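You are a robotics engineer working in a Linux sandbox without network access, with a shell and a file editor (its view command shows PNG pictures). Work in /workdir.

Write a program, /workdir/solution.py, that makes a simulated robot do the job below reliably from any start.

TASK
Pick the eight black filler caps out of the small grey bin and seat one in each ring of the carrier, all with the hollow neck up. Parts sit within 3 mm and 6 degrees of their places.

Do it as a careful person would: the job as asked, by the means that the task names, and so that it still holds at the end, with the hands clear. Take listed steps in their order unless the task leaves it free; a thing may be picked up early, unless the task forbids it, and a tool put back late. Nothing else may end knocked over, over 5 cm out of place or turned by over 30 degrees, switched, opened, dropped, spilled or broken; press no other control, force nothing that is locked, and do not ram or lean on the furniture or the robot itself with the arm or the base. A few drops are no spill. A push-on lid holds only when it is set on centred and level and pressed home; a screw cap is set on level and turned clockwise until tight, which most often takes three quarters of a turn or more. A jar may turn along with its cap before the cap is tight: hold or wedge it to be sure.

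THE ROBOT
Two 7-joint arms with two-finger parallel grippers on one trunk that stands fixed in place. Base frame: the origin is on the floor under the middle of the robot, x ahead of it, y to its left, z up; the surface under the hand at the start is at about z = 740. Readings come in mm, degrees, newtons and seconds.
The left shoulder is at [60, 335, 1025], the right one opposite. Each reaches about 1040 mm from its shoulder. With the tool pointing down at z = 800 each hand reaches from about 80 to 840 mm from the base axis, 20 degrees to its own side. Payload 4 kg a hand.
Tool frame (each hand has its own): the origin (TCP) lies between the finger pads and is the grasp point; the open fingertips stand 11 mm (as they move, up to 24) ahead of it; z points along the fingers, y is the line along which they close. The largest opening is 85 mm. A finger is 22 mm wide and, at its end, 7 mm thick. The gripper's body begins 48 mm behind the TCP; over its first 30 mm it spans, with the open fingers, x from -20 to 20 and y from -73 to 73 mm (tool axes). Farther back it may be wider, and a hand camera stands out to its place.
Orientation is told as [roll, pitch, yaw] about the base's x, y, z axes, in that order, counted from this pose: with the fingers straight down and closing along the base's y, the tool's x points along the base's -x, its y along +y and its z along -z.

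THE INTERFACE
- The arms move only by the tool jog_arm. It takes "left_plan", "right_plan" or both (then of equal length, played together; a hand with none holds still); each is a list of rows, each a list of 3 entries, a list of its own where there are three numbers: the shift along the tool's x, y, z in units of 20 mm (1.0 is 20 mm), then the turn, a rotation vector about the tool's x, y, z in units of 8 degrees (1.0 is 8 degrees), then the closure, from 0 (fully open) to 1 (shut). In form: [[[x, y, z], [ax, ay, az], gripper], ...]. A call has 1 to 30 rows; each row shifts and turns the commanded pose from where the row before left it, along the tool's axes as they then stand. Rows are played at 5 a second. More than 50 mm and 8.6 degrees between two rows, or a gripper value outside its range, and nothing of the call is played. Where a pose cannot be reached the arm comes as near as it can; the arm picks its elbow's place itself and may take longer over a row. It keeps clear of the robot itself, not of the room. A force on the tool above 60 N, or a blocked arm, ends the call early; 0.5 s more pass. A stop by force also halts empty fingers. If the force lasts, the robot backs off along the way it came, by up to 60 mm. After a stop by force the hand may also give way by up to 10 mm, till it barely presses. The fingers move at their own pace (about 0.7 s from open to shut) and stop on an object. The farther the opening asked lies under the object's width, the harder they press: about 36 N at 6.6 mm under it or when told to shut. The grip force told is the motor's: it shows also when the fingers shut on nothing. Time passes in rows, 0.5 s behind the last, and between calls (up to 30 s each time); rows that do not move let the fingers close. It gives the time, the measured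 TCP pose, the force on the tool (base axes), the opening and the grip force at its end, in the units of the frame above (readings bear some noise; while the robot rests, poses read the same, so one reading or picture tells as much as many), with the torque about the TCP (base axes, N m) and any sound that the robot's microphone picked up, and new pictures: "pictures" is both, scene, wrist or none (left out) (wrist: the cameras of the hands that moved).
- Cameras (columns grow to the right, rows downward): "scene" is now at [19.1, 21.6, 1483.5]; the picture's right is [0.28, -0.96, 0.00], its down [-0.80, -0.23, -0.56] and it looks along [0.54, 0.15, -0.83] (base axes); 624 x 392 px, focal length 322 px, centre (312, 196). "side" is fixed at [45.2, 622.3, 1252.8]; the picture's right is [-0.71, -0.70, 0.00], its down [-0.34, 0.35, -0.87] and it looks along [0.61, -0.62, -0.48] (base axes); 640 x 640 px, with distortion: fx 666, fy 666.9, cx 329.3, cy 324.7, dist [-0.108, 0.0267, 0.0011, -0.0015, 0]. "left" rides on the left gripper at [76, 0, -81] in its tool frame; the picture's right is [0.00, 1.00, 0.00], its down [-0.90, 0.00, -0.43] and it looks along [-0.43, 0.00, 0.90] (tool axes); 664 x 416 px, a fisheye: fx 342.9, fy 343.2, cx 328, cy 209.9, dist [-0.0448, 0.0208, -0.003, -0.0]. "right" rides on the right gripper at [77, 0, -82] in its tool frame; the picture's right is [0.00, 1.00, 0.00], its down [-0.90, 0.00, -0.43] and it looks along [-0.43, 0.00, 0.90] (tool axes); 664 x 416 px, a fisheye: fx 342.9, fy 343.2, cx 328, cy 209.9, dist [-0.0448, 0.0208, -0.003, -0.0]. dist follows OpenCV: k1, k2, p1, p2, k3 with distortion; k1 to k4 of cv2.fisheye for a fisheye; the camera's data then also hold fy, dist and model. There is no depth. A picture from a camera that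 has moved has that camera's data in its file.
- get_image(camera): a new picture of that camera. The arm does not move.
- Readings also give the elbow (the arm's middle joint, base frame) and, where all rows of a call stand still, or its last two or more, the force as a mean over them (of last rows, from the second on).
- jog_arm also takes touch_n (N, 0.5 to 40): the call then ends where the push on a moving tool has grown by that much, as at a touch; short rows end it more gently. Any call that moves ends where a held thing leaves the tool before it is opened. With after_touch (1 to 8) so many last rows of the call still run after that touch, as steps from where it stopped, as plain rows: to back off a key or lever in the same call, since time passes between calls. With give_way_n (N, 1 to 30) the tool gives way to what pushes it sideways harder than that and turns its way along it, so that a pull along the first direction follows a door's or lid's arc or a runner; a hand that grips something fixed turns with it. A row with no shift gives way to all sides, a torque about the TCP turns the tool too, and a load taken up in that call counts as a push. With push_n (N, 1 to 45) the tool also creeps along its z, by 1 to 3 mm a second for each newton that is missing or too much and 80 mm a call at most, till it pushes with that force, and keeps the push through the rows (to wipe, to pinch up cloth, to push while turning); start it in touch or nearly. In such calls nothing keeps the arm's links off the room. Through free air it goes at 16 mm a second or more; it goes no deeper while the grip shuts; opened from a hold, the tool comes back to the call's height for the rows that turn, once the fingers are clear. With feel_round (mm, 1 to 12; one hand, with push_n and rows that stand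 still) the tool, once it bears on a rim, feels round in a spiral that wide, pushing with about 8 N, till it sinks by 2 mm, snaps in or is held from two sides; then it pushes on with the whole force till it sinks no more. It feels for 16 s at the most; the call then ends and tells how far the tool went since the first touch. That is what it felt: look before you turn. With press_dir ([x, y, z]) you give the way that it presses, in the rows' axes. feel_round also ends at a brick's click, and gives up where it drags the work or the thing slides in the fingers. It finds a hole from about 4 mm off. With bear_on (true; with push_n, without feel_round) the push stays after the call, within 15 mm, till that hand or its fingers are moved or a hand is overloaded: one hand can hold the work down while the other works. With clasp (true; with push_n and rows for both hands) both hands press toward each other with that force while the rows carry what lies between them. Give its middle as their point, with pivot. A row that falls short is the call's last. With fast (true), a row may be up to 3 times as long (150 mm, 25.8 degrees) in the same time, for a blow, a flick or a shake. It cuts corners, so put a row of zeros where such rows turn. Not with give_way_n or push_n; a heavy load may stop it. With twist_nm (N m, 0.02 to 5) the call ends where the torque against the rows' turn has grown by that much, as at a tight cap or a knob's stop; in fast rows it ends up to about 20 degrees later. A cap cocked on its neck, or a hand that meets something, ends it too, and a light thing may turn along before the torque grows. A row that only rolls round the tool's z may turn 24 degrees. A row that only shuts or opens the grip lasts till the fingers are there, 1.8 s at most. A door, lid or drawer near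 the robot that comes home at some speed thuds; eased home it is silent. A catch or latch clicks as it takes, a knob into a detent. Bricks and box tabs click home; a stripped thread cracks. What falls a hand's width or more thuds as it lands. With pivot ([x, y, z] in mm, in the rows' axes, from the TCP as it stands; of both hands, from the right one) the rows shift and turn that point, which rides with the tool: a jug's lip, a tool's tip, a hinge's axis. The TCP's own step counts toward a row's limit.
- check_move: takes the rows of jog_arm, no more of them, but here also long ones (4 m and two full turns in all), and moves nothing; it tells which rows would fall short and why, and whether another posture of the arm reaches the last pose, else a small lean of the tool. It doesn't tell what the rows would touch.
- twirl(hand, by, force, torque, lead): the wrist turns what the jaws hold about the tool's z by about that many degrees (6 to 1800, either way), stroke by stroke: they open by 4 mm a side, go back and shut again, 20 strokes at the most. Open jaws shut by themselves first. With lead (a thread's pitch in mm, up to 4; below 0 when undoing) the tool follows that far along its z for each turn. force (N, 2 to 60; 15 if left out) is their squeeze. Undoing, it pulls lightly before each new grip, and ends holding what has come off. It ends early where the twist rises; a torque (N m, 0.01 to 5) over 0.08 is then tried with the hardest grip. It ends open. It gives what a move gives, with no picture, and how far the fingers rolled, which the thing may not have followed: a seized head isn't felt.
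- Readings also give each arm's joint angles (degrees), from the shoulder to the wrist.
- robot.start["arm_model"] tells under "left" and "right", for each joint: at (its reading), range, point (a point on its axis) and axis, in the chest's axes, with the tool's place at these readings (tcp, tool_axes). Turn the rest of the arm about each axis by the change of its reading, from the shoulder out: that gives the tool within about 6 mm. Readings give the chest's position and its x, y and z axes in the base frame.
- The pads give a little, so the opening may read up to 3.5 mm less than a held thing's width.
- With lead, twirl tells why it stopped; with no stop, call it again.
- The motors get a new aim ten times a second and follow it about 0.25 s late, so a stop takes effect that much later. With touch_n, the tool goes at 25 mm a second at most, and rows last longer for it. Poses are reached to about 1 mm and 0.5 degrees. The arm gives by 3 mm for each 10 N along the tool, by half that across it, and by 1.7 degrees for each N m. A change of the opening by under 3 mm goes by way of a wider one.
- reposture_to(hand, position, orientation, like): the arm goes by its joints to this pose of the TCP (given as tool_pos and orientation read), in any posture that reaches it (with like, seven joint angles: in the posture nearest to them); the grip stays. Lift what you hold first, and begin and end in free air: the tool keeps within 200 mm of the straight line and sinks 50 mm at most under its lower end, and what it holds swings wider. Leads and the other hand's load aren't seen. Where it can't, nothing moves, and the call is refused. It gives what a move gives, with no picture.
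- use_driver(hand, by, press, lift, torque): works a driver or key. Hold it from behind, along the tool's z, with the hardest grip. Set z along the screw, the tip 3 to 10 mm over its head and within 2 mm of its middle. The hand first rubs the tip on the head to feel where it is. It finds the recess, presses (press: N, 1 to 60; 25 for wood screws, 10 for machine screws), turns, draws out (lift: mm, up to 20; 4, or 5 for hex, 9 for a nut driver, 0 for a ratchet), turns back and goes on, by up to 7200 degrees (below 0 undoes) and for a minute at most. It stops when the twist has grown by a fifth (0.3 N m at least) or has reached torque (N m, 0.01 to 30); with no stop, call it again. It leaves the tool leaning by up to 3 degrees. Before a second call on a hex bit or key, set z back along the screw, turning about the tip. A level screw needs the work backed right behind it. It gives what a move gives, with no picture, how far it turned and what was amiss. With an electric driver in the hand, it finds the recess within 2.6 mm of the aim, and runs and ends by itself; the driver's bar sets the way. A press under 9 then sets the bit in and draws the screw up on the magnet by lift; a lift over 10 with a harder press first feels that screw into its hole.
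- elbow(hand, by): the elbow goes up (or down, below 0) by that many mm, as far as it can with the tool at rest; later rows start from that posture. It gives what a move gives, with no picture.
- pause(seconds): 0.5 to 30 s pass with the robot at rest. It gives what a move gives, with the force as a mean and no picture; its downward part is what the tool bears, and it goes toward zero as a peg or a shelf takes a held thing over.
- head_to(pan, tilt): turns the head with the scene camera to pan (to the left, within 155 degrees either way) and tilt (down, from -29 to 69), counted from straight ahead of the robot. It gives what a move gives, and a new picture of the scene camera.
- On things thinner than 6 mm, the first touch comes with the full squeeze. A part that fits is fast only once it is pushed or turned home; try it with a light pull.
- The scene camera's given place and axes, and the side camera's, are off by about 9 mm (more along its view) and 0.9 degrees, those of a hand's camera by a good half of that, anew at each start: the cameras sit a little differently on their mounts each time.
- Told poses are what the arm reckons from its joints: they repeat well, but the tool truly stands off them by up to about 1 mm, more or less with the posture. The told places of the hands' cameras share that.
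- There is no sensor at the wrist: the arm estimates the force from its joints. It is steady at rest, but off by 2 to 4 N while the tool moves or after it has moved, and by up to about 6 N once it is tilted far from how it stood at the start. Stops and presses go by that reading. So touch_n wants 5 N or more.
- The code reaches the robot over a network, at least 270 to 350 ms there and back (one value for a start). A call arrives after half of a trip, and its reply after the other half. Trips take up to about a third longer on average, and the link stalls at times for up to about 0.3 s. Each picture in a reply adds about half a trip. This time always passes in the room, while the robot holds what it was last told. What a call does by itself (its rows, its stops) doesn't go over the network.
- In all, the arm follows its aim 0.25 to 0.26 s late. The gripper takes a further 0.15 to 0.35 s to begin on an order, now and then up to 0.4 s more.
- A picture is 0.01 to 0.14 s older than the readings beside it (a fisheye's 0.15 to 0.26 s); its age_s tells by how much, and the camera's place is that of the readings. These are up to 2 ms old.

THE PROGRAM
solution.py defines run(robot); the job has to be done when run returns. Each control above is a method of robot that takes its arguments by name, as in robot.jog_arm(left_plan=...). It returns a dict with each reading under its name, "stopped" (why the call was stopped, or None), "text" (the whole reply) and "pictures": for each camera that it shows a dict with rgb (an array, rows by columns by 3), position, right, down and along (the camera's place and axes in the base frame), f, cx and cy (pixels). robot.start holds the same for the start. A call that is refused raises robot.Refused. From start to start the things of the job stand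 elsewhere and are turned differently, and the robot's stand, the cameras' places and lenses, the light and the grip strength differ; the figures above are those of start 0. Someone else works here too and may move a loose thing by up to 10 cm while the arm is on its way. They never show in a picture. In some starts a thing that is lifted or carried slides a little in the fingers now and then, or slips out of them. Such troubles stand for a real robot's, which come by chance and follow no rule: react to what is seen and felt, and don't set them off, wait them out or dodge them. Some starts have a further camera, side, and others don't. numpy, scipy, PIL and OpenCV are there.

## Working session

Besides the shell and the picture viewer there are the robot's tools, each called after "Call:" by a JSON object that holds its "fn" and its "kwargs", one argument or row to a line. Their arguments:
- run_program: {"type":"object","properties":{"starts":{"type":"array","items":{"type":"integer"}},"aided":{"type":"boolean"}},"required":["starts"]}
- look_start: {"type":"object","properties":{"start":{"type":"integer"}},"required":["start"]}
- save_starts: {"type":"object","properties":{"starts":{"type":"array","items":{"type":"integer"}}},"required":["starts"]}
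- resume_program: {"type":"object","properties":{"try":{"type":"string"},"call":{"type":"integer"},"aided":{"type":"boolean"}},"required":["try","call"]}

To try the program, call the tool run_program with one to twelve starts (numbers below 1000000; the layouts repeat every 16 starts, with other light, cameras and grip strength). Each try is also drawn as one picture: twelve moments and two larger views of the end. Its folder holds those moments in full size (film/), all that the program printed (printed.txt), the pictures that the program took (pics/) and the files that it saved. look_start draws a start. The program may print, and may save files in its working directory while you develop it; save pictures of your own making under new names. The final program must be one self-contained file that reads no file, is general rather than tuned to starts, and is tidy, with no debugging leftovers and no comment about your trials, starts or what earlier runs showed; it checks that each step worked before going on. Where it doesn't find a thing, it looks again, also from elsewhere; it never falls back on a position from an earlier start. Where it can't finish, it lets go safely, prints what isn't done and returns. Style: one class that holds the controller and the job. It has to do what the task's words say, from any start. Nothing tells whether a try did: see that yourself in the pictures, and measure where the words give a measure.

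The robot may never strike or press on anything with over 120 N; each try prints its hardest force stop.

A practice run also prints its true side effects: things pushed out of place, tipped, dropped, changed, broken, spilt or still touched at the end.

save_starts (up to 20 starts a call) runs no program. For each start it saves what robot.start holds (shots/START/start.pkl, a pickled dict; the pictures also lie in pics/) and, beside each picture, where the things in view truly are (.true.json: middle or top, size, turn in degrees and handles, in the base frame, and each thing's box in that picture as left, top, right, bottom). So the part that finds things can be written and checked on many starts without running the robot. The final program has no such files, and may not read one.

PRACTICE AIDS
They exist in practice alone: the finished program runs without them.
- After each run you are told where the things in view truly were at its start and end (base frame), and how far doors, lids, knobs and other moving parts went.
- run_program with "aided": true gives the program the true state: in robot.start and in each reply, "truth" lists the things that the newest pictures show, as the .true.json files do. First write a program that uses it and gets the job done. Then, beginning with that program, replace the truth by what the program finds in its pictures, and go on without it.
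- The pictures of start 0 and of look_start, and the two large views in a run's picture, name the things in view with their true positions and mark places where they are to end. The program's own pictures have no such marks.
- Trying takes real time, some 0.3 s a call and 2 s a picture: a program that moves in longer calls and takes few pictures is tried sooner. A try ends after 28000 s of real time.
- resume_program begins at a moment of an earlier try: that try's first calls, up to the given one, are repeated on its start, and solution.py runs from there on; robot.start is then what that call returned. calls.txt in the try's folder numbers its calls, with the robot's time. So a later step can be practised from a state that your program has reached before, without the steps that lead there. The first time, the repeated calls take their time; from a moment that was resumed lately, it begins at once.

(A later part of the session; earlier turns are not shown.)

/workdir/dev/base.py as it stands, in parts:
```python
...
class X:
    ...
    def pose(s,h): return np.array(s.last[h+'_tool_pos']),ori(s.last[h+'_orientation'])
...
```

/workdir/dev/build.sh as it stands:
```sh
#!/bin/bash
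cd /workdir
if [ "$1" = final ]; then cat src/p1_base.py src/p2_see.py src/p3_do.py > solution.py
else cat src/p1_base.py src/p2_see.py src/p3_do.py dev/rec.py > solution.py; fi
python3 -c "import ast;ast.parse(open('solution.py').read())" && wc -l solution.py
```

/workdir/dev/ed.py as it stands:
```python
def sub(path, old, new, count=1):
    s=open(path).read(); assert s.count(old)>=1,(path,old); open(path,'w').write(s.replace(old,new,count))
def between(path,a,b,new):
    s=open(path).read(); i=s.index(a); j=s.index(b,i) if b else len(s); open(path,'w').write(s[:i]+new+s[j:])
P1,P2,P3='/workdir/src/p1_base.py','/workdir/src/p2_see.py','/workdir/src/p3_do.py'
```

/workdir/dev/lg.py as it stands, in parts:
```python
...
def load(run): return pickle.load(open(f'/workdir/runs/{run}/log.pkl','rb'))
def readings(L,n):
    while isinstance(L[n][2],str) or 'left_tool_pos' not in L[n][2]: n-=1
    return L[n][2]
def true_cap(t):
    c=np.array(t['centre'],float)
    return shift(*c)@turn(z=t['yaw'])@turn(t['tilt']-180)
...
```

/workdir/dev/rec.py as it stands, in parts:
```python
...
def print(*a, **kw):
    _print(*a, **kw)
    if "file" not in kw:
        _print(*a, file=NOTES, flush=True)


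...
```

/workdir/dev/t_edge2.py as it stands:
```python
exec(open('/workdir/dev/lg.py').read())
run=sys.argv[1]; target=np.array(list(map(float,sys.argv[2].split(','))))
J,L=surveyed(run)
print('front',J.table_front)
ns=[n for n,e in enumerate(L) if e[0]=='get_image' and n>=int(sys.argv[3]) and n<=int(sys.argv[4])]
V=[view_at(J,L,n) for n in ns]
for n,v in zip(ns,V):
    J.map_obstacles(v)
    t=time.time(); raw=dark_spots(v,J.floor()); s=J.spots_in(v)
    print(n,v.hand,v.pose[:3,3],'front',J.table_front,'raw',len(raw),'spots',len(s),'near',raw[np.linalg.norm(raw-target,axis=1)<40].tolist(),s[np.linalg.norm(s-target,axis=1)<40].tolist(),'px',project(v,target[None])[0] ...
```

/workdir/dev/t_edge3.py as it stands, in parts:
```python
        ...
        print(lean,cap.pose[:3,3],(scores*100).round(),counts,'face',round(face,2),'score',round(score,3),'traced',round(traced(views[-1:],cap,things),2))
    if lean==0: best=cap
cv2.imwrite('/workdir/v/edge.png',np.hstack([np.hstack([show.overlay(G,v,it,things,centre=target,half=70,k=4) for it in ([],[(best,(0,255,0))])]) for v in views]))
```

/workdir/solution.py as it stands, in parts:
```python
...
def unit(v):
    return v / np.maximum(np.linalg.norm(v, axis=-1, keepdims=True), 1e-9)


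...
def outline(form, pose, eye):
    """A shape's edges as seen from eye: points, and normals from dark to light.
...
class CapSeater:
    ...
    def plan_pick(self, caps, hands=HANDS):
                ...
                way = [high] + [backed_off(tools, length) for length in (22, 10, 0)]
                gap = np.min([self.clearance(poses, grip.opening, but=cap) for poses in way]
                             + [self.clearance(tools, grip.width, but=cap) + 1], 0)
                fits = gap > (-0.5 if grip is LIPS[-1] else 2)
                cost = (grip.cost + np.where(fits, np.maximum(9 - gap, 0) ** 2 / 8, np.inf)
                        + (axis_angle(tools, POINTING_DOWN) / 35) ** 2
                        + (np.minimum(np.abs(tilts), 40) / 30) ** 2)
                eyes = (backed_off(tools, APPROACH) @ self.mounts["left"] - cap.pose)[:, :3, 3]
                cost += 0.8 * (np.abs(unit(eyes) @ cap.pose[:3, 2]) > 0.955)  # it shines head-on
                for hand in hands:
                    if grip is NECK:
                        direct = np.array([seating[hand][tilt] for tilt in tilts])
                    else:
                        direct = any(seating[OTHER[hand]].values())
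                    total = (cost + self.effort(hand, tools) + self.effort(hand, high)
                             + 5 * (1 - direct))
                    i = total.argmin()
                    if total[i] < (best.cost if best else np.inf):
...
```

Call:
{"fn": "run_program", "kwargs": {
  "starts": [200,201,202,203,204,205,206,209],
  "aided": true
}}

```text
start 200: the program ran to its end; ended at 519 s after 170 calls; force stops 0; side effects: rc cap8 is still touched; picture: runs/033_start200/film.png
truly, at the start (base frame, mm): ring carrier middle [578.0, 264.0, 772.0], turned -17.0 degrees; black filler cap middle [588.0, -72.0, 762.0], turned -70.0 degrees; black filler cap middle [570.0, -165.0, 762.0], turned -164.0 degrees; black filler cap middle [584.0, -250.0, 762.0], turned 160.0 degrees; black filler cap middle [671.0, -109.0, 762.0], turned 70.0 degrees; black filler cap middle [679.0, -207.0, 762.0], turned -140.0 degrees; black filler cap middle [760.0, -71.0, 762.0], turned -20.0 degrees; black filler cap middle [756.0, -158.0, 762.0], turned 115.0 degrees; black filler cap middle [758.0, -248.0, 762.0], turned 50.0 degrees; small parts bin middle [672.0, -160.0, 770.0], turned -90.0 degrees
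truly, at the end (base frame, mm): ring carrier middle [578.0, 264.0, 772.0], turned -17.0 degrees; black filler cap middle [588.0, -72.0, 762.0], turned -70.0 degrees; black filler cap middle [570.0, -165.0, 762.0], turned -164.0 degrees; black filler cap middle [584.0, -250.0, 762.0], turned 160.0 degrees; black filler cap middle [671.0, -109.0, 762.0], turned 70.0 degrees; black filler cap middle [679.0, -207.0, 762.0], turned -140.0 degrees; black filler cap middle [782.0, -51.0, 762.0], turned -21.0 degrees; black filler cap middle [756.0, -158.0, 762.0], turned 115.0 degrees; black filler cap middle [287.0, 69.0, 871.0], turned 1.0 degrees; small parts bin middle [672.0, -160.0, 770.0], turned -90.0 degrees
end: t 518.7 calls 170 cpu 106 filled 0

start 201: the program ran to its end; ended at 482 s after 166 calls; force stops 0; side effects: rc cap2 is still touched; picture: runs/033_start201/film.png
truly, at the start (base frame, mm): ring carrier middle [585.0, 92.0, 772.0], turned 12.0 degrees; black filler cap middle [538.0, -172.0, 762.0], turned -70.0 degrees; black filler cap middle [517.0, -450.0, 757.0], turned 85.0 degrees; black filler cap middle [534.0, -350.0, 762.0], turned 160.0 degrees; black filler cap middle [621.0, -209.0, 762.0], turned 70.0 degrees; black filler cap middle [629.0, -307.0, 762.0], turned -140.0 degrees; black filler cap middle [710.0, -171.0, 762.0], turned -20.0 degrees; black filler cap middle [706.0, -258.0, 762.0], turned 115.0 degrees; black filler cap middle [872.0, -345.0, 757.0], turned -80.0 degrees; small parts bin middle [622.0, -260.0, 770.0], turned -90.0 degrees
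truly, at the end (base frame, mm): ring carrier middle [585.0, 92.0, 772.0], turned 12.0 degrees; black filler cap middle [538.0, -172.0, 762.0], turned -70.0 degrees; black filler cap middle [220.0, 44.0, 869.0], turned -166.0 degrees; black filler cap middle [534.0, -350.0, 762.0], turned 160.0 degrees; black filler cap middle [621.0, -209.0, 762.0], turned 70.0 degrees; black filler cap middle [629.0, -307.0, 762.0], turned -140.0 degrees; black filler cap middle [710.0, -171.0, 762.0], turned -20.0 degrees; black filler cap middle [706.0, -258.0, 762.0], turned 115.0 degrees; black filler cap middle [872.0, -345.0, 757.0], turned -80.0 degrees
Looking again: no loose cap is found within reach.
end: t 482.0 calls 166 cpu 78 filled 0

start 202: the program ran to its end; ended at 269 s after 88 calls; force stops 0; side effects: none; picture: runs/033_start202/film.png
truly, at the start (base frame, mm): ring carrier middle [551.0, 260.0, 772.0], turned -28.0 degrees; black filler cap middle [538.0, -22.0, 762.0], turned -70.0 degrees; black filler cap middle [407.0, -36.0, 757.0], turned 163.0 degrees; black filler cap middle [534.0, -200.0, 762.0], turned 160.0 degrees; black filler cap middle [621.0, -60.0, 762.0], turned 70.0 degrees; black filler cap middle [628.0, -158.0, 762.0], turned -140.0 degrees; black filler cap middle [710.0, -21.0, 762.0], turned -20.0 degrees; black filler cap middle [706.0, -108.0, 762.0], turned 115.0 degrees; black filler cap middle [618.0, -295.0, 757.0], turned 94.0 degrees; small parts bin middle [622.0, -110.0, 770.0], turned -90.0 degrees
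truly, at the end (base frame, mm): ring carrier middle [551.0, 260.0, 772.0], turned -28.0 degrees; black filler cap middle [538.0, -22.0, 762.0], turned -70.0 degrees; black filler cap middle [407.0, -36.0, 757.0], turned 163.0 degrees; black filler cap middle [534.0, -200.0, 762.0], turned 160.0 degrees; black filler cap middle [621.0, -60.0, 762.0], turned 70.0 degrees; black filler cap middle [628.0, -158.0, 762.0], turned -140.0 degrees; black filler cap middle [213.0, -105.0, 763.0], turned -79.0 degrees; black filler cap middle [706.0, -108.0, 762.0], turned 115.0 degrees; black filler cap middle [618.0, -295.0, 757.0], turned 94.0 degrees; small parts bin middle [622.0, -110.0, 770.0], turned -90.0 degrees
Looking again: no loose cap is found within reach.
Looking again: no loose cap is found within reach.
Looking again: no loose cap is found within reach.
end: t 268.0 calls 88 cpu 47 filled 0

start 203: the program ran to its end; ended at 338 s after 126 calls; force stops 0; side effects: rc cap2 is still touched; picture: runs/033_start203/film.png
truly, at the start (base frame, mm): ring carrier middle [563.0, 235.0, 772.0], turned 64.0 degrees; black filler cap middle [538.0, -72.0, 762.0], turned -70.0 degrees; black filler cap middle [543.0, -164.0, 762.0], turned 25.0 degrees; black filler cap middle [534.0, -250.0, 762.0], turned 160.0 degrees; black filler cap middle [621.0, -110.0, 762.0], turned 70.0 degrees; black filler cap middle [628.0, -208.0, 762.0], turned -140.0 degrees; black filler cap middle [710.0, -71.0, 762.0], turned -20.0 degrees; black filler cap middle [706.0, -158.0, 762.0], turned 115.0 degrees; black filler cap middle [878.0, -227.0, 757.0], turned -69.0 degrees; small parts bin middle [622.0, -160.0, 770.0], turned -90.0 degrees
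truly, at the end (base frame, mm): ring carrier middle [563.0, 235.0, 772.0], turned 64.0 degrees; black filler cap middle [538.0, -72.0, 762.0], turned -70.0 degrees; black filler cap middle [420.0, 0.0, 951.0], turned -180.0 degrees; black filler cap middle [534.0, -250.0, 762.0], turned 160.0 degrees; black filler cap middle [621.0, -110.0, 762.0], turned 70.0 degrees; black filler cap middle [628.0, -208.0, 762.0], turned -140.0 degrees; black filler cap middle [710.0, -71.0, 762.0], turned -20.0 degrees; black filler cap middle [706.0, -158.0, 762.0], turned 115.0 degrees; black filler cap middle [878.0, -227.0, 757.0], turned -69.0 degrees; small parts bin middle [622.0, -160.0, 770.0], turned -90.0 degrees
end: t 337.5 calls 126 cpu 49 filled 0

start 204: the program ran to its end; ended at 578 s after 173 calls; force stops 0; side effects: rc cap2 is still touched; picture: runs/033_start204/film.png
truly, at the start (base frame, mm): ring carrier middle [543.0, 95.0, 772.0], turned 14.0 degrees; black filler cap middle [538.0, -172.0, 762.0], turned -70.0 degrees; black filler cap middle [401.0, -220.0, 757.0], turned 109.0 degrees; black filler cap middle [534.0, -350.0, 762.0], turned 160.0 degrees; black filler cap middle [621.0, -209.0, 762.0], turned 70.0 degrees; black filler cap middle [629.0, -307.0, 762.0], turned -140.0 degrees; black filler cap middle [710.0, -171.0, 762.0], turned -20.0 degrees; black filler cap middle [706.0, -258.0, 762.0], turned 115.0 degrees; black filler cap middle [740.0, -440.0, 757.0], turned -84.0 degrees; small parts bin middle [622.0, -260.0, 770.0], turned -90.0 degrees; leaflet middle [894.0, -36.0, 873.0], turned -88.0 degrees
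truly, at the end (base frame, mm): ring carrier middle [543.0, 95.0, 772.0], turned 14.0 degrees; black filler cap middle [538.0, -172.0, 762.0], turned -70.0 degrees; black filler cap middle [224.0, -120.0, 871.0], turned -41.0 degrees; black filler cap middle [534.0, -350.0, 762.0], turned 160.0 degrees; black filler cap middle [621.0, -209.0, 762.0], turned 70.0 degrees; black filler cap middle [629.0, -307.0, 762.0], turned -140.0 degrees; black filler cap middle [710.0, -171.0, 762.0], turned -20.0 degrees; black filler cap middle [706.0, -258.0, 762.0], turned 115.0 degrees; black filler cap middle [740.0, -440.0, 757.0], turned -84.0 degrees; small parts bin middle [622.0, -260.0, 770.0], turned -90.0 degrees
end: t 577.6 calls 173 cpu 133 filled 0

start 205: the program ran to its end; ended at 616 s after 191 calls; force stops 0; side effects: rc cap2 is still touched; picture: runs/033_start205/film.png
truly, at the start (base frame, mm): ring carrier middle [633.0, 373.0, 772.0], turned 105.0 degrees; black filler cap middle [588.0, -22.0, 762.0], turned -70.0 degrees; black filler cap middle [487.0, -82.0, 757.0], turned 22.0 degrees; black filler cap middle [584.0, -200.0, 762.0], turned 160.0 degrees; black filler cap middle [671.0, -59.0, 762.0], turned 70.0 degrees; black filler cap middle [679.0, -157.0, 762.0], turned -140.0 degrees; black filler cap middle [760.0, -21.0, 762.0], turned -20.0 degrees; black filler cap middle [756.0, -108.0, 762.0], turned 115.0 degrees; black filler cap middle [758.0, -198.0, 762.0], turned 50.0 degrees; small parts bin middle [672.0, -110.0, 770.0], turned -90.0 degrees
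truly, at the end (base frame, mm): ring carrier middle [633.0, 373.0, 772.0], turned 105.0 degrees; black filler cap middle [588.0, -22.0, 762.0], turned -70.0 degrees; black filler cap middle [265.0, -165.0, 869.0], turned 179.0 degrees; black filler cap middle [584.0, -200.0, 762.0], turned 160.0 degrees; black filler cap middle [671.0, -59.0, 762.0], turned 70.0 degrees; black filler cap middle [679.0, -157.0, 762.0], turned -140.0 degrees; black filler cap middle [760.0, -21.0, 762.0], turned -20.0 degrees; black filler cap middle [756.0, -108.0, 762.0], turned 115.0 degrees; black filler cap middle [758.0, -198.0, 762.0], turned 50.0 degrees; small parts bin middle [672.0, -110.0, 770.0], turned -90.0 degrees
end: t 616.2 calls 191 cpu 126 filled 0

start 206: the program ran to its end; ended at 567 s after 178 calls; force stops 0; side effects: rc cap2 is still touched; picture: runs/033_start206/film.png
truly, at the start (base frame, mm): ring carrier middle [563.0, 159.0, 772.0], turned 126.0 degrees; black filler cap middle [538.0, -172.0, 762.0], turned -70.0 degrees; black filler cap middle [543.0, -264.0, 762.0], turned 25.0 degrees; black filler cap middle [534.0, -350.0, 762.0], turned 160.0 degrees; black filler cap middle [621.0, -209.0, 762.0], turned 70.0 degrees; black filler cap middle [629.0, -307.0, 762.0], turned -140.0 degrees; black filler cap middle [710.0, -171.0, 762.0], turned -20.0 degrees; black filler cap middle [706.0, -258.0, 762.0], turned 115.0 degrees; black filler cap middle [580.0, -448.0, 757.0], turned 178.0 degrees; small parts bin middle [622.0, -260.0, 770.0], turned -90.0 degrees
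truly, at the end (base frame, mm): ring carrier middle [563.0, 159.0, 772.0], turned 126.0 degrees; black filler cap middle [538.0, -172.0, 762.0], turned -70.0 degrees; black filler cap middle [229.0, 352.0, 862.0], turned -82.0 degrees; black filler cap middle [534.0, -350.0, 762.0], turned 160.0 degrees; black filler cap middle [621.0, -209.0, 762.0], turned 70.0 degrees; black filler cap middle [629.0, -307.0, 762.0], turned -140.0 degrees; black filler cap middle [710.0, -171.0, 762.0], turned -20.0 degrees; black filler cap middle [706.0, -258.0, 762.0], turned 115.0 degrees; black filler cap middle [580.0, -448.0, 757.0], turned 178.0 degrees; small parts bin middle [622.0, -260.0, 770.0], turned -90.0 degrees
end: t 567.0 calls 178 cpu 99 filled 0

start 209: the program ran to its end; ended at 347 s after 128 calls; force stops 0; side effects: rc cap2 is still touched; picture: runs/033_start209/film.png
truly, at the start (base frame, mm): ring carrier middle [640.0, 290.0, 772.0], turned 177.0 degrees; black filler cap middle [588.0, -22.0, 762.0], turned -70.0 degrees; black filler cap middle [486.0, 123.0, 757.0], turned -96.0 degrees; black filler cap middle [584.0, -200.0, 762.0], turned 160.0 degrees; black filler cap middle [671.0, -59.0, 762.0], turned 70.0 degrees; black filler cap middle [679.0, -157.0, 762.0], turned -140.0 degrees; black filler cap middle [773.0, 117.0, 757.0], turned -37.0 degrees; black filler cap middle [756.0, -108.0, 762.0], turned 115.0 degrees; black filler cap middle [769.0, -307.0, 757.0], turned -67.0 degrees; small parts bin middle [672.0, -110.0, 770.0], turned -90.0 degrees
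truly, at the end (base frame, mm): ring carrier middle [640.0, 290.0, 772.0], turned 177.0 degrees; black filler cap middle [588.0, -22.0, 762.0], turned -70.0 degrees; black filler cap middle [420.0, 0.0, 899.0], turned -171.0 degrees; black filler cap middle [584.0, -200.0, 762.0], turned 160.0 degrees; black filler cap middle [671.0, -59.0, 762.0], turned 70.0 degrees; black filler cap middle [679.0, -157.0, 762.0], turned -140.0 degrees; black filler cap middle [773.0, 117.0, 757.0], turned -37.0 degrees; black filler cap middle [756.0, -108.0, 762.0], turned 115.0 degrees; black filler cap middle [769.0, -307.0, 757.0], turned -67.0 degrees; small parts bin middle [672.0, -110.0, 770.0], turned -90.0 degrees
end: t 346.9 calls 128 cpu 38 filled 0
```

```bash
cd /workdir; for s in 200 201 202 203 204 205 206 209; do echo == $s; grep "EDGE\|Looking\|gone\|REFUSED\|heard" runs/033_start$s/notes.txt | cut -c1-150; done
```

```text
== 200
[51s #14]   look_at gone
[93s #33] EDGE set at [278.3 -80.1 763.1] lean 113.0 short 3.7 truth [([276.0, -81.0, 763.0], 67)]
[156s #57] EDGE fetched
[182s #64] EDGE set at [ 276.4 -147.   762.2] lean 113.0 short 2.7 truth [([276.0, -147.0, 763.0], 67)]
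[344s #107] EDGE fetched
[364s #114] EDGE set at [273.8  56.8 762.3] lean 113.0 short 3.4 truth [([269.0, 58.0, 763.0], 67)]
[438s #139] EDGE fetched
[452s #146] EDGE set at [280.7  68.3 762.2] lean 113.0 short 4.0 truth [([287.0, 69.0, 763.0], 67)]
[519s #170] EDGE fetched
== 201
[80s #25] EDGE set at [226.8 257.1 763.2] lean 113.0 short 4.4 truth [([225.0, 256.0, 763.0], 67)]
[154s #51] EDGE fetched
[171s #58] EDGE set at [ 229.7 -121.3  763.7] lean 113.0 short 3.6 truth [([231.0, -122.0, 763.0], 67)]
[236s #82] EDGE fetched
[250s #89] EDGE set at [225.4 -42.4 763.3] lean 113.0 short 4.2 truth [([227.0, -42.0, 764.0], 71)]
[313s #110]   look_at gone
Looking again: no loose cap is found within reach.
[386s #135] EDGE fetched
[409s #142] EDGE set at [217.3  45.8 763.4] lean 113.0 short 3.8 truth [([220.0, 44.0, 763.0], 67)]
[482s #166] EDGE fetched
== 202
[43s #11]   look_at gone
[94s #29] EDGE set at [ 213.6 -103.3  763.6] lean 113.0 short 4.6 truth [([213.0, -105.0, 763.0], 67)]
[153s #50]   look_at gone
Looking again: no loose cap is found within reach.
[209s #68]   look_at gone
Looking again: no loose cap is found within reach.
[268s #88]   look_at gone
Looking again: no loose cap is found within reach.
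[268s #88] EDGE LOST
== 203
[71s #24] EDGE set at [ 228.2 -143.5  757. ] lean 180.0 short 3.2 truth [([229.0, -143.0, 757.0], 0)]
[134s #48] EDGE fetched
[154s #55] EDGE set at [ 227.7 -151.1  757.4] lean 180.0 short 2.3 truth [([229.0, -151.0, 757.0], 0)]
[221s #80] EDGE fetched
[236s #87] EDGE set at [212.3  28.2 757.2] lean 180.0 short 3.2 truth [([213.0, 28.0, 757.0], 0)]
[303s #112] EDGE fetched
== 204
   #19 REFUSED reposture_to it found no way there; nothing moved
[81s #26] EDGE set at [217.6 141.1 763.2] lean 113.0 short 4.5 truth [([219.0, 140.0, 763.0], 67)]
[152s #51] EDGE fetched
[167s #58] EDGE set at [227.2 228.4 763. ] lean 113.0 short 3.2 truth [([227.0, 228.0, 763.0], 67)]
[390s #110] EDGE fetched
[405s #117] EDGE set at [214.4 -37.9 763.4] lean 113.0 short 3.5 truth [([213.0, -38.0, 763.0], 67)]
[476s #141] EDGE fetched
[500s #148] EDGE set at [ 224.9 -121.6  763.3] lean 113.0 short 3.0 truth [([225.0, -121.0, 763.0], 67)]
[578s #173] EDGE fetched
== 205
[82s #26] EDGE set at [275.6 135.5 762.9] lean 113.0 short 3.6 truth [([276.0, 138.0, 763.0], 67)]
[150s #51] EDGE fetched
[176s #58] EDGE set at [ 281.3 -269.4  763.3] lean 113.0 short 3.6 truth [([282.0, -271.0, 763.0], 67)]
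[323s #102] EDGE fetched
[339s #109] EDGE set at [274.2  67.5 763.1] lean 113.0 short 4.6 truth [([273.0, 68.0, 763.0], 67)]
[403s #133] EDGE fetched
[419s #140] EDGE set at [ 264.5 -165.7  763.2] lean 113.0 short 3.5 truth [([264.0, -165.0, 763.0], 67)]
[616s #191] EDGE fetched
== 206
[101s #33] EDGE set at [226.5 104.4 762.5] lean 113.0 short 6.0 truth [([228.0, 111.0, 763.0], 67)]
[168s #57] EDGE fetched
[194s #64] EDGE set at [ 231.8 -102.5  763.3] lean 113.0 short 0.7 truth [([210.0, -47.0, 757.0], 162)]
[267s #88] EDGE fetched
[288s #95] EDGE set at [227.1 -84.5 758. ] lean 18.4 short 7.8 truth [([225.0, -84.0, 757.0], 180)]
[353s #119] EDGE fetched
[370s #126] EDGE set at [228.5 353.7 757.9] lean 18.4 short 5.0 truth [([229.0, 353.0, 757.0], 162)]
[567s #178] EDGE fetched
== 209
[75s #26] EDGE set at [ 279.9 -172.1  755.5] lean 180.0 short 3.3 truth [([283.0, -171.0, 757.0], 0)]
[143s #51] EDGE fetched
[158s #58] EDGE set at [ 268.5 -165.5  756.2] lean 180.0 short 3.2 truth [([269.0, -166.0, 757.0], 0)]
[225s #83] EDGE fetched
[246s #90] EDGE set at [ 280.5 -115.1  756. ] lean 180.0 short 3.8 truth [([281.0, -116.0, 757.0], 0)]
[314s #115] EDGE fetched
```

```bash
cd /workdir; cut -c1-260 runs/033_start202/notes.txt; head -12 runs/033_start200/notes.txt | cut -c1-200; python3 dev/t_edge2.py 033_start202 213,-105,763 30 90
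```

```text
[22s #6] plan right 53.8 13.0 tilt -30 cost 6.3 [ 615.8 -293.5  757.5]
[22s #6] survey: filled [] doubtful [] table 740.2 carrier [551.2 260.5 740.4] bin [ 621.  -110.5  739.9] caps [(620, -59, 762, 18), (531, -198, 762, 18), (626, -157, 762, 18), (708, -21, 762, 179), (615, -293, 757, 179), (704, -109, 762, 18), (537, -21, 762, 
[22s #6] plan right 53.8 13.0 tilt -30 cost 6.3 [ 615.8 -293.5  757.5]
[43s #11]   look_at gone
[43s #11] plan right 53.8 13.0 tilt -30 cost 6.5 [708.8 -21.6 762.4]
[52s #15]   look_at err [-1.4 -0.5  0.5] tilt 0/0 3 views; caps 7
[52s #15] plan right 53.8 13.0 tilt -30 cost 5.8 [708.6 -21.5 762.5]
[57s #18]   look_at err [-1.3 -0.6  0.4] tilt 0/0 3 views; caps 7
[63s #20]   grasp right 54.0 F [0.5, 0.0, -0.5]
[83s #25]   hold 0.1 [0.1 0.  0. ] -0.0 traced [0.6] err [-0.3  0.4  1.5] tilt 67/66
   #26 jog_arm stopped in row 29 (right hand): the force on the tool changed by as much as was asked; the
[90s #26]   release right F [-1.6, 5.1, -0.4] cap at [ 213.8 -103.3  765.1] carrier err [0.2 0.5]
[94s #29] EDGE set at [ 213.6 -103.3  763.6] lean 113.0 short 4.6 truth [([213.0, -105.0, 763.0], 67)]
[113s #36] plan none
[132s #42] plan left 53.8 13.0 tilt -60 cost 6.8 [ 211.6 -102.7  763.7]
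[132s #42] survey: filled [] doubtful [] table 740.2 carrier [551.  260.8 740.2] bin [ 620.9 -109.   740.2] caps [(620, -59, 762, 18), (531, -198, 762, 18), (626, -157, 762, 18), (704, -109, 762, 18), (537, -21, 762, 18), (406, -34, 757, 179), (211, -102, 763,
[132s #42] plan left 53.8 13.0 tilt -60 cost 6.8 [ 211.6 -102.7  763.7]
[148s #47]   look_at err [-1.4  2.3  0.7] tilt 67/67 2 views; caps 8
[148s #47] plan left 53.8 13.0 tilt -60 cost 5.9 [ 211.6 -102.7  763.7]
[153s #50]   look_at gone
[153s #50] plan none
Looking again: no loose cap is found within reach.
[171s #57] plan none
[191s #63] plan left 53.8 13.0 tilt 0 cost 5.1 [ 212.3 -103.8  758.4]
[191s #63] survey: filled [] doubtful [] table 740.9 carrier [551.1 260.6 740.9] bin [ 620.8 -109.1  740.9] caps [(620, -59, 762, 18), (531, -198, 762, 18), (626, -157, 762, 18), (704, -109, 762, 18), (537, -21, 762, 18), (406, -34, 757, 179), (616, -293, 757,
[191s #63] plan left 53.8 13.0 tilt 0 cost 5.1 [ 212.3 -103.8  758.4]
[209s #68]   look_at gone
[209s #68] plan none
Looking again: no loose cap is found within reach.
[226s #74] plan none
[247s #80] plan right 53.8 13.0 tilt -70 cost 11.9 [ 211.8 -103.3  763.8]
[247s #80] survey: filled [] doubtful [] table 740.4 carrier [551.2 260.6 740.4] bin [ 620.7 -109.3  740.4] caps [(620, -59, 762, 18), (531, -198, 762, 18), (626, -157, 762, 18), (704, -109, 762, 18), (537, -21, 762, 18), (406, -34, 757, 179), (616, -293, 757,
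[247s #80] plan right 53.8 13.0 tilt -70 cost 11.9 [ 211.8 -103.3  763.8]
[263s #85]   look_at err [-1.2  1.7  0.8] tilt 67/67 2 views; caps 8
[263s #85] plan right 53.8 13.0 tilt -70 cost 11.1 [ 211.8 -103.3  763.8]
[268s #88]   look_at gone
[268s #88] plan none
Looking again: no loose cap is found within reach.
[268s #88] EDGE LOST
end: t 268.0 calls 88 cpu 47 filled 0
[22s #6] plan right 53.8 13.0 tilt -30 cost 7.0 [761.4 -72.1 762.2]
[22s #6] survey: filled [] doubtful [] table 739.7 carrier [581.  264.5 739.9] bin [ 672.5 -160.8  739.7] caps [(672, -110, 762, 18), (588, -72, 762, 18), (679, -208, 761, 18), (583, -250, 762, 18), (
[22s #6] plan right 53.8 13.0 tilt -30 cost 7.0 [761.4 -72.1 762.2]
[46s #11]   look_at err [ 1.2 -1.   0.3] tilt 0/0 3 views; caps 8
[46s #11] plan right 53.8 13.0 tilt -30 cost 5.8 [761.2 -72.  762.3]
[51s #14]   look_at gone
[51s #14] plan right 53.8 13.0 tilt 30 cost 7.4 [ 758.6 -249.7  762.1]
[62s #19]   look_at err [ 0.6 -1.1  0.6] tilt 0/0 3 views; caps 7
[62s #19] plan right 53.8 13.0 tilt 30 cost 6.6 [ 758.6 -249.1  762.6]
[67s #22]   look_at err [ 0.3 -0.9  0.8] tilt 0/0 3 views; caps 7
[73s #24]   grasp right 53.6 F [2.9, -1.5, -1.1]
[82s #29]   hold 0.4 [-0.4  0.   0.1] 0.0 traced [0.87] err [ 0.4 -0.4 -0.6] tilt 67/67
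front 101.0
33 left [ 646.7  193.  1125.4] front 101.0 raw 9 spots 4 near [] [] px [512.1 476.7]
36 right [ 644.  -188.5 1130.2] front 101.0 raw 21 spots 11 near [] [] px [274.8 494.9]
39 left [ 535.3  226.5 1125.7] front 194.0 raw 7 spots 3 near [[224.0, -93.0, 763.1926470630556]] [[224.0, -93.0, 763.1926470630556]] px [601.2  77.2]
42 right [ 529.6 -228.2 1131.1] front 194.0 raw 9 spots 9 near [[224.0, -108.0, 763.1926470630556]] [[224.0, -108.0, 763.1926470630556]] px [ 78.  203.6]
47 left [ 156.9 -106.   973.9] front 191.0 raw 2 spots 2 near [[212.0, -105.0, 763.1926470630556]] [[212.0, -105.0, 763.1926470630556]] px [330.3 191.1]
50 left [ 156.1 -106.8  914.8] front 191.0 raw 1 spots 1 near [[215.0, -105.0, 763.1926470630556]] [[215.0, -105.0, 763.1926470630556]] px [331.4 222. ]
54 left [ 646.7  192.5 1124.9] front 191.0 raw 12 spots 6 near [] [] px [512.5 475.8]
57 right [ 644.1 -187.8 1130.3] front 191.0 raw 19 spots 10 near [] [] px [275.6 495.1]
60 left [ 535.5  226.5 1125.8] front 191.0 raw 9 spots 3 near [[224.0, -96.0, 763.1926470630556]] [[224.0, -96.0, 763.1926470630556]] px [601.3  76.4]
63 right [ 529.9 -227.3 1130.6] front 191.0 raw 9 spots 9 near [[224.0, -108.0, 763.1926470630556]] [[224.0, -108.0, 763.1926470630556]] px [ 77.2 203.5]
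68 left [144.  -65.2 964.8] front 191.0 raw 4 spots 3 near [[212.0, -105.0, 763.1926470630556]] [[212.0, -105.0, 763.1926470630556]] px [333.  187.2]
71 left [ 646.7  192.6 1125.7] front 191.0 raw 13 spots 8 near [] [] px [512.6 475. ]
74 right [ 643.7 -187.7 1131.5] front 191.0 raw 17 spots 9 near [] [] px [275.5 495.1]
77 left [ 536.   226.5 1124.8] front 191.0 raw 8 spots 3 near [[224.0, -93.0, 763.1926470630556]] [[224.0, -93.0, 763.1926470630556]] px [601.6  76.7]
80 right [ 529.9 -227.  1130.7] front 191.0 raw 9 spots 9 near [[224.0, -108.0, 763.1926470630556]] [[224.0, -108.0, 763.1926470630556]] px [ 77.3 204.2]
85 right [150.  -25.  954.5] front 191.0 raw 3 spots 3 near [[212.0, -105.0, 763.1926470630556]] [[212.0, -105.0, 763.1926470630556]] px [375.4 148.3]
88 right [149.9 -26.  891.7] front 191.0 raw 1 spots 1 near [[212.0, -105.0, 763.1926470630556]] [[212.0, -105.0, 763.1926470630556]] px [331. 190.]
```

```bash
cd /workdir; sed -i 's/    if lean==0: best=cap/    if lean==float(sys.argv[4]): best=cap/' dev/t_edge3.py; python3 dev/t_edge3.py 033_start202 213,-105,763 47,50,88 113; python3 dev/t_edge3.py 033_start202 213,-105,763 50 113 | tail -2;  python3 dev/t_edge3.py 033_start202 213,-105,763 88 113 | tail -2; python3 dev/t_edge3.py 033_start202 213,-105,763 50,88 113 >/dev/null; python3 -c "
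import cv2;i=cv2.imread('/workdir/v/edge.png');cv2.imwrite('/workdir/v/edge.png',cv2.resize(i,None,fx=.7,fy=.7))"
```

```text
180.0 [ 218.9 -105.1  757.7] [36.  0.  0.] [180.   0.   0.] face 0.78 score 0.386 traced 0.29
0.0 [ 215.5 -102.2  757.7] [19. 22.  7.] [204.  96.  75.] face 0.09 score -0.119 traced 0.13
18.4 [209.6 -98.7 757.7] [45. 33. -5.] [212.  96.  65.] face 0.17 score 0.166 traced 0.26
18.4 [209.4 -99.1 757.7] [44. 22. -8.] [213.  96.  61.] face 0.16 score 0.154 traced 0.3
113.0 [ 213.6 -107.4  763.7] [50.  0.  0.] [183.   0.   0.] face 0.7 score 0.363 traced 0.2
113.0 [ 216.2 -104.5  763.7] [47.  0.  0.] [172.   0.   0.] face 0.7 score 0.33 traced 0.2
113.0 [ 216.1 -107.   763.6] [49.  0.  0.] [64.  0.  0.] face 0.7 score 0.32 traced 0.3
113.0 [ 216.5 -104.6  763.6] [48.  0.  0.] [59.  0.  0.] face 0.7 score 0.301 traced 0.18
113.0 [ 206.5 -100.9  763.6] [53.  0.  0.] [65.  0.  0.] face 0.7 score 0.353 traced 0.35
113.0 [ 206.7 -101.4  763.6] [43.  0.  0.] [79.  0.  0.] face 0.7 score 0.273 traced 0.39
```

View /workdir/v/edge.png

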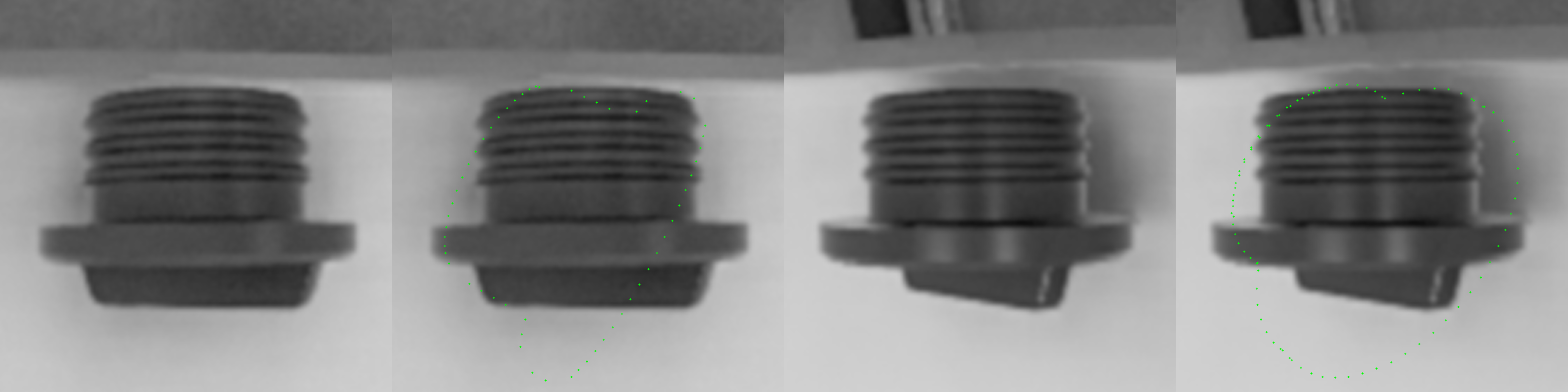

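```bash
cd /workdir; ls dev; python3 dev/t_edge2.py 033_start202 618,-295,757 3 12;  python3 dev/t_edge3.py 033_start202 618,-295,757 11 180; python3 -c "
import cv2;i=cv2.imread('/workdir/v/edge.png');cv2.imwrite('/workdir/v/edge.png',cv2.resize(i,None,fx=.7,fy=.7))"; sed -n '/EDGE set at .225.4/,/fetched/p' runs/033_start201/notes.txt | cut -c1-120
```

```text
base.py
build.sh
calls.py
cams0.pkl
collect.py
drops.py
ed.py
edge.py
ends.py
exp_rib.py
face_006_start1.pkl
face_006_start5.pkl
fit1.py
fit2.py
fit3.py
fit4.py
frompics.py
holds.py
hv.py
iktest.py
lg.py
lifts.py
on_cases.py
rec.py
refs.py
refs2.py
ribs.py
rv.py
seat_cases.py
show.py
snap.py
snap2.py
start0.py
t_arm.py
t_close.py
t_edge.py
t_edge2.py
t_edge3.py
t_empty.py
t_face.py
t_far.py
t_furn.py
t_glare.py
t_h2.py
t_hold.py
t_map.py
t_map2.py
t_on.py
t_on2.py
t_on3.py
t_out.py
t_plan.py
t_resurvey.py
t_rib.py
t_ring.py
t_ring2.py
t_ring3.py
t_seat.py
t_seat2.py
t_seat3.py
t_see.py
t_shape.py
t_slide.py
t_x.py
t_y.py
vis.py
viz.py
x_car.pkl
front 101.0
3 left [ 646.7  192.9 1124.6] front 101.0 raw 11 spots 5 near [] [] px [638.  225.1]
6 right [ 643.9 -187.5 1129.8] front 101.0 raw 18 spots 11 near [[620.0, -297.0, 763.1926470630556]] [[620.0, -297.0, 763.1926470630556]] px [422.4 229.2]
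11 right [ 625.3 -405.6  920.2] front 188.0 raw 22 spots 8 near [[617.0, -276.0, 763.1926470630556]] [[617.0, -276.0, 763.1926470630556]] px [325.9  82.1]
180.0 [ 617.6 -294.2  757.7] [100.   0.   0.] [9. 0. 0.] face 0.7 score 0.527 traced 0.43
0.0 [ 619.  -286.6  757.7] [44.  8.  8.] [37. 32. 24.] face 0.05 score 0.038 traced 0.33
18.4 [ 619.4 -282.5  757.7] [48. 17. 10.] [37. 32. 10.] face 0.14 score 0.115 traced 0.39
18.4 [ 620.3 -282.4  757.7] [44. 18.  9.] [39. 32. 10.] face 0.11 score 0.07 traced 0.35
113.0 [ 617.7 -289.8  763.6] [45.  0.  0.] [28.  0.  0.] face 0.7 score 0.232 traced 0.6
113.0 [ 625.9 -290.7  763.6] [21.  0.  0.] [57.  0.  0.] face 0.7 score 0.06 traced 0.22
[250s #89] EDGE set at [225.4 -42.4 763.3] lean 113.0 short 4.2 truth [([227.0, -42.0, 764.0], 71)]
[268s #96] plan none
[291s #102] plan right 53.8 13.0 tilt -60 cost 6.6 [225.2 -43.5 763.6]
[291s #102] survey: filled [] doubtful [] table 740.1 carrier [584.2  91.2 740.1] bin [ 621.5 -259.8  740.1] caps [(628,
[291s #102] plan right 53.8 13.0 tilt -60 cost 6.6 [225.2 -43.5 763.6]
[308s #107]   look_at err [-1.8 -1.5 -0.4] tilt 67/71 2 views; caps 8
[308s #107] plan right 53.8 13.0 tilt -60 cost 6.0 [225.2 -43.5 763.6]
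[313s #110]   look_at gone
[313s #110] plan none
Looking again: no loose cap is found within reach.
[334s #118] plan none
[355s #124] plan right 53.8 13.0 tilt -70 cost 11.8 [225.1 -43.5 763.6]
[355s #124] survey: filled [] doubtful [] table 740.0 carrier [584.3  91.2 740. ] bin [ 621.4 -260.   740. ] caps [(628,
[355s #124] plan right 53.8 13.0 tilt -70 cost 11.8 [225.1 -43.5 763.6]
[371s #129]   look_at err [ 0.6 -1.7 -0.4] tilt 67/71 3 views; caps 8
[371s #129] plan right 53.8 13.0 tilt -70 cost 10.7 [227.6 -43.7 763.6]
[377s #132]   look_at err [ 0.6 -1.7 -0.4] tilt 67/71 3 views; caps 8
[384s #134]   grasp right 54.0 F [0.1, 0.2, 2.4]
[386s #135] EDGE fetched
```

View /workdir/v/edge.png

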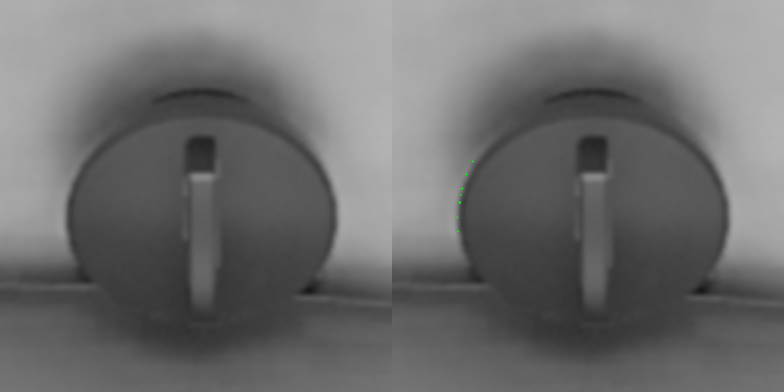

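```bash
cd /workdir; cat > dev/t_edgeon.py <<'EOF'
exec(open('/workdir/dev/lg.py').read())
import re,os
rows=[]
for d in sorted(glob.glob('/workdir/runs/0[23]*')):
    run=os.path.basename(d)
    if not (os.path.exists(d+'/notes.txt') and os.path.exists(d+'/log.pkl')): continue
    notes=open(d+'/notes.txt').read()
    looks=[(int(m[1]),m[2]) for m in re.finditer(r'#(\d+)\]\s+look_at (\w+)',notes)]
    if '/67' not in notes and '/66' not in notes and '/68' not in notes: continue
    try: L=load(run)
    except Exception: continue
    for n,res in looks:
        e=L[n]
        if e[0]!='get_image' or not e[2].get('truth'): continue
        pic=e[2]['pictures'][e[1]['camera']]; eye=np.array(pic['position']); tcp=np.array(readings(L,n)[e[1]['camera']+'_tool_pos'])
        T=[t for t in e[2]['truth'] if 'cap' in t['name']]
        if not T: continue
        t=min(T,key=lambda t:np.linalg.norm((np.array(t['centre'])-tcp)[:2]))
        if not 55<t['tilt']<80 or np.linalg.norm((np.array(t['centre'])-tcp)[:2])>60: continue
        # axis from the plan's geometry is not logged: use both readings of the yaw
        ax=true_cap(t)[:3,2]; c=np.array(t['centre'])
        rows.append((run,n,res,np.linalg.norm(eye-c),t))
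print(len(rows),sum(r[2]=='gone' for r in rows))
for r in rows:
    if r[2]=='gone': print(r[:4],r[4]['centre'])
EOF
python3 dev/t_edgeon.py
```

```text
53 4
('033_start201', 110, 'gone', np.float64(163.8513960880407)) [227.0, -42.0, 764.0]
('033_start202', 50, 'gone', np.float64(162.9610382882976)) [213.0, -105.0, 763.0]
('033_start202', 68, 'gone', np.float64(217.7030546409489)) [213.0, -105.0, 763.0]
('033_start202', 88, 'gone', np.float64(160.4721159578822)) [213.0, -105.0, 763.0]
```

```bash
cd /workdir; python3 - <<'EOF'
exec(open('dev/ed.py').read())
sub(P3,"""                cost += 0.8 * (np.abs(unit(eyes) @ cap.pose[:3, 2]) > 0.955)  # it shines head-on
""","""                # Seen head-on a cap shines, and edge-on its rib hides its outline.
                head_on = np.abs(unit(eyes) @ cap.pose[:3, 2])
                cost += 0.8 * (head_on > 0.955) + 2.5 * (head_on < 0.25)
""")
EOF
dev/build.sh && cat dev/edge.py >> solution.py && python3 -c "import ast;ast.parse(open('/workdir/solution.py').read())"
```

```text
1742 solution.py
```

Call:
{"fn": "run_program", "kwargs": {
  "starts": [201,202,207,210],
  "aided": true
}}

```text
start 201: the program ran to its end; ended at 422 s after 147 calls; force stops 0; side effects: rc cap2 is still touched; picture: runs/034_start201/film.png
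truly, at the start (base frame, mm): ring carrier middle [585.0, 92.0, 772.0], turned 12.0 degrees; black filler cap middle [538.0, -172.0, 762.0], turned -70.0 degrees; black filler cap middle [517.0, -450.0, 757.0], turned 85.0 degrees; black filler cap middle [534.0, -350.0, 762.0], turned 160.0 degrees; black filler cap middle [621.0, -209.0, 762.0], turned 70.0 degrees; black filler cap middle [629.0, -307.0, 762.0], turned -140.0 degrees; black filler cap middle [710.0, -171.0, 762.0], turned -20.0 degrees; black filler cap middle [706.0, -258.0, 762.0], turned 115.0 degrees; black filler cap middle [872.0, -345.0, 757.0], turned -80.0 degrees; small parts bin middle [622.0, -260.0, 770.0], turned -90.0 degrees
truly, at the end (base frame, mm): ring carrier middle [585.0, 92.0, 772.0], turned 12.0 degrees; black filler cap middle [538.0, -172.0, 762.0], turned -70.0 degrees; black filler cap middle [234.0, 162.0, 871.0], turned -162.0 degrees; black filler cap middle [534.0, -350.0, 762.0], turned 160.0 degrees; black filler cap middle [621.0, -209.0, 762.0], turned 70.0 degrees; black filler cap middle [629.0, -307.0, 762.0], turned -140.0 degrees; black filler cap middle [710.0, -171.0, 762.0], turned -20.0 degrees; black filler cap middle [706.0, -258.0, 762.0], turned 115.0 degrees; black filler cap middle [872.0, -345.0, 757.0], turned -80.0 degrees; small parts bin middle [622.0, -260.0, 770.0], turned -90.0 degrees
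end: t 421.6 calls 147 cpu 61 filled 0

start 202: the program ran to its end; ended at 404 s after 148 calls; force stops 0; side effects: rc cap6 is still touched; picture: runs/034_start202/film.png
truly, at the start (base frame, mm): ring carrier middle [551.0, 260.0, 772.0], turned -28.0 degrees; black filler cap middle [538.0, -22.0, 762.0], turned -70.0 degrees; black filler cap middle [407.0, -36.0, 757.0], turned 163.0 degrees; black filler cap middle [534.0, -200.0, 762.0], turned 160.0 degrees; black filler cap middle [621.0, -60.0, 762.0], turned 70.0 degrees; black filler cap middle [628.0, -158.0, 762.0], turned -140.0 degrees; black filler cap middle [710.0, -21.0, 762.0], turned -20.0 degrees; black filler cap middle [706.0, -108.0, 762.0], turned 115.0 degrees; black filler cap middle [618.0, -295.0, 757.0], turned 94.0 degrees; small parts bin middle [622.0, -110.0, 770.0], turned -90.0 degrees
truly, at the end (base frame, mm): ring carrier middle [551.0, 260.0, 772.0], turned -28.0 degrees; black filler cap middle [538.0, -22.0, 762.0], turned -70.0 degrees; black filler cap middle [407.0, -36.0, 757.0], turned 163.0 degrees; black filler cap middle [534.0, -200.0, 762.0], turned 160.0 degrees; black filler cap middle [621.0, -60.0, 762.0], turned 70.0 degrees; black filler cap middle [628.0, -158.0, 762.0], turned -140.0 degrees; black filler cap middle [219.0, -46.0, 872.0], turned -103.0 degrees; black filler cap middle [706.0, -108.0, 762.0], turned 115.0 degrees; black filler cap middle [618.0, -295.0, 757.0], turned 94.0 degrees; small parts bin middle [622.0, -110.0, 770.0], turned -90.0 degrees
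end: t 404.2 calls 148 cpu 53 filled 0

start 207: the program ran to its end; ended at 536 s after 169 calls; force stops 0; side effects: rc cap2 is still touched; picture: runs/034_start207/film.png
truly, at the start (base frame, mm): ring carrier middle [563.0, 249.0, 772.0], turned 91.0 degrees; black filler cap middle [538.0, -72.0, 762.0], turned -70.0 degrees; black filler cap middle [382.0, -106.0, 757.0], turned 118.0 degrees; black filler cap middle [534.0, -250.0, 762.0], turned 160.0 degrees; black filler cap middle [621.0, -109.0, 762.0], turned 70.0 degrees; black filler cap middle [629.0, -207.0, 762.0], turned -140.0 degrees; black filler cap middle [660.0, 25.0, 757.0], turned -66.0 degrees; black filler cap middle [706.0, -158.0, 762.0], turned 115.0 degrees; black filler cap middle [726.0, -259.0, 762.0], turned -119.0 degrees; small parts bin middle [622.0, -160.0, 770.0], turned -90.0 degrees
truly, at the end (base frame, mm): ring carrier middle [563.0, 249.0, 772.0], turned 91.0 degrees; black filler cap middle [538.0, -72.0, 762.0], turned -70.0 degrees; black filler cap middle [221.0, 23.0, 875.0], turned -152.0 degrees; black filler cap middle [534.0, -250.0, 762.0], turned 160.0 degrees; black filler cap middle [621.0, -109.0, 762.0], turned 70.0 degrees; black filler cap middle [629.0, -207.0, 762.0], turned -140.0 degrees; black filler cap middle [660.0, 25.0, 757.0], turned -66.0 degrees; black filler cap middle [706.0, -158.0, 762.0], turned 115.0 degrees; black filler cap middle [726.0, -259.0, 762.0], turned -119.0 degrees; small parts bin middle [622.0, -160.0, 770.0], turned -90.0 degrees
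end: t 535.8 calls 169 cpu 100 filled 0

start 210: the program ran to its end; ended at 526 s after 169 calls; force stops 0; side effects: rc cap8 is still touched; picture: runs/034_start210/film.png
truly, at the start (base frame, mm): ring carrier middle [612.0, 371.0, 772.0], turned -111.0 degrees; black filler cap middle [538.0, 28.0, 762.0], turned -70.0 degrees; black filler cap middle [842.0, -144.0, 757.0], turned -149.0 degrees; black filler cap middle [534.0, -150.0, 762.0], turned 160.0 degrees; black filler cap middle [621.0, -9.0, 762.0], turned 70.0 degrees; black filler cap middle [629.0, -107.0, 762.0], turned -140.0 degrees; black filler cap middle [710.0, 29.0, 762.0], turned -20.0 degrees; black filler cap middle [706.0, -58.0, 762.0], turned 115.0 degrees; black filler cap middle [481.0, -257.0, 757.0], turned 126.0 degrees; small parts bin middle [622.0, -60.0, 770.0], turned -90.0 degrees
truly, at the end (base frame, mm): ring carrier middle [612.0, 371.0, 772.0], turned -111.0 degrees; black filler cap middle [538.0, 28.0, 762.0], turned -70.0 degrees; black filler cap middle [842.0, -144.0, 757.0], turned -149.0 degrees; black filler cap middle [534.0, -150.0, 762.0], turned 160.0 degrees; black filler cap middle [621.0, -9.0, 762.0], turned 70.0 degrees; black filler cap middle [629.0, -107.0, 762.0], turned -140.0 degrees; black filler cap middle [710.0, 29.0, 762.0], turned -20.0 degrees; black filler cap middle [706.0, -58.0, 762.0], turned 115.0 degrees; black filler cap middle [232.0, 243.0, 870.0], turned 12.0 degrees
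end: t 525.9 calls 169 cpu 78 filled 0
```

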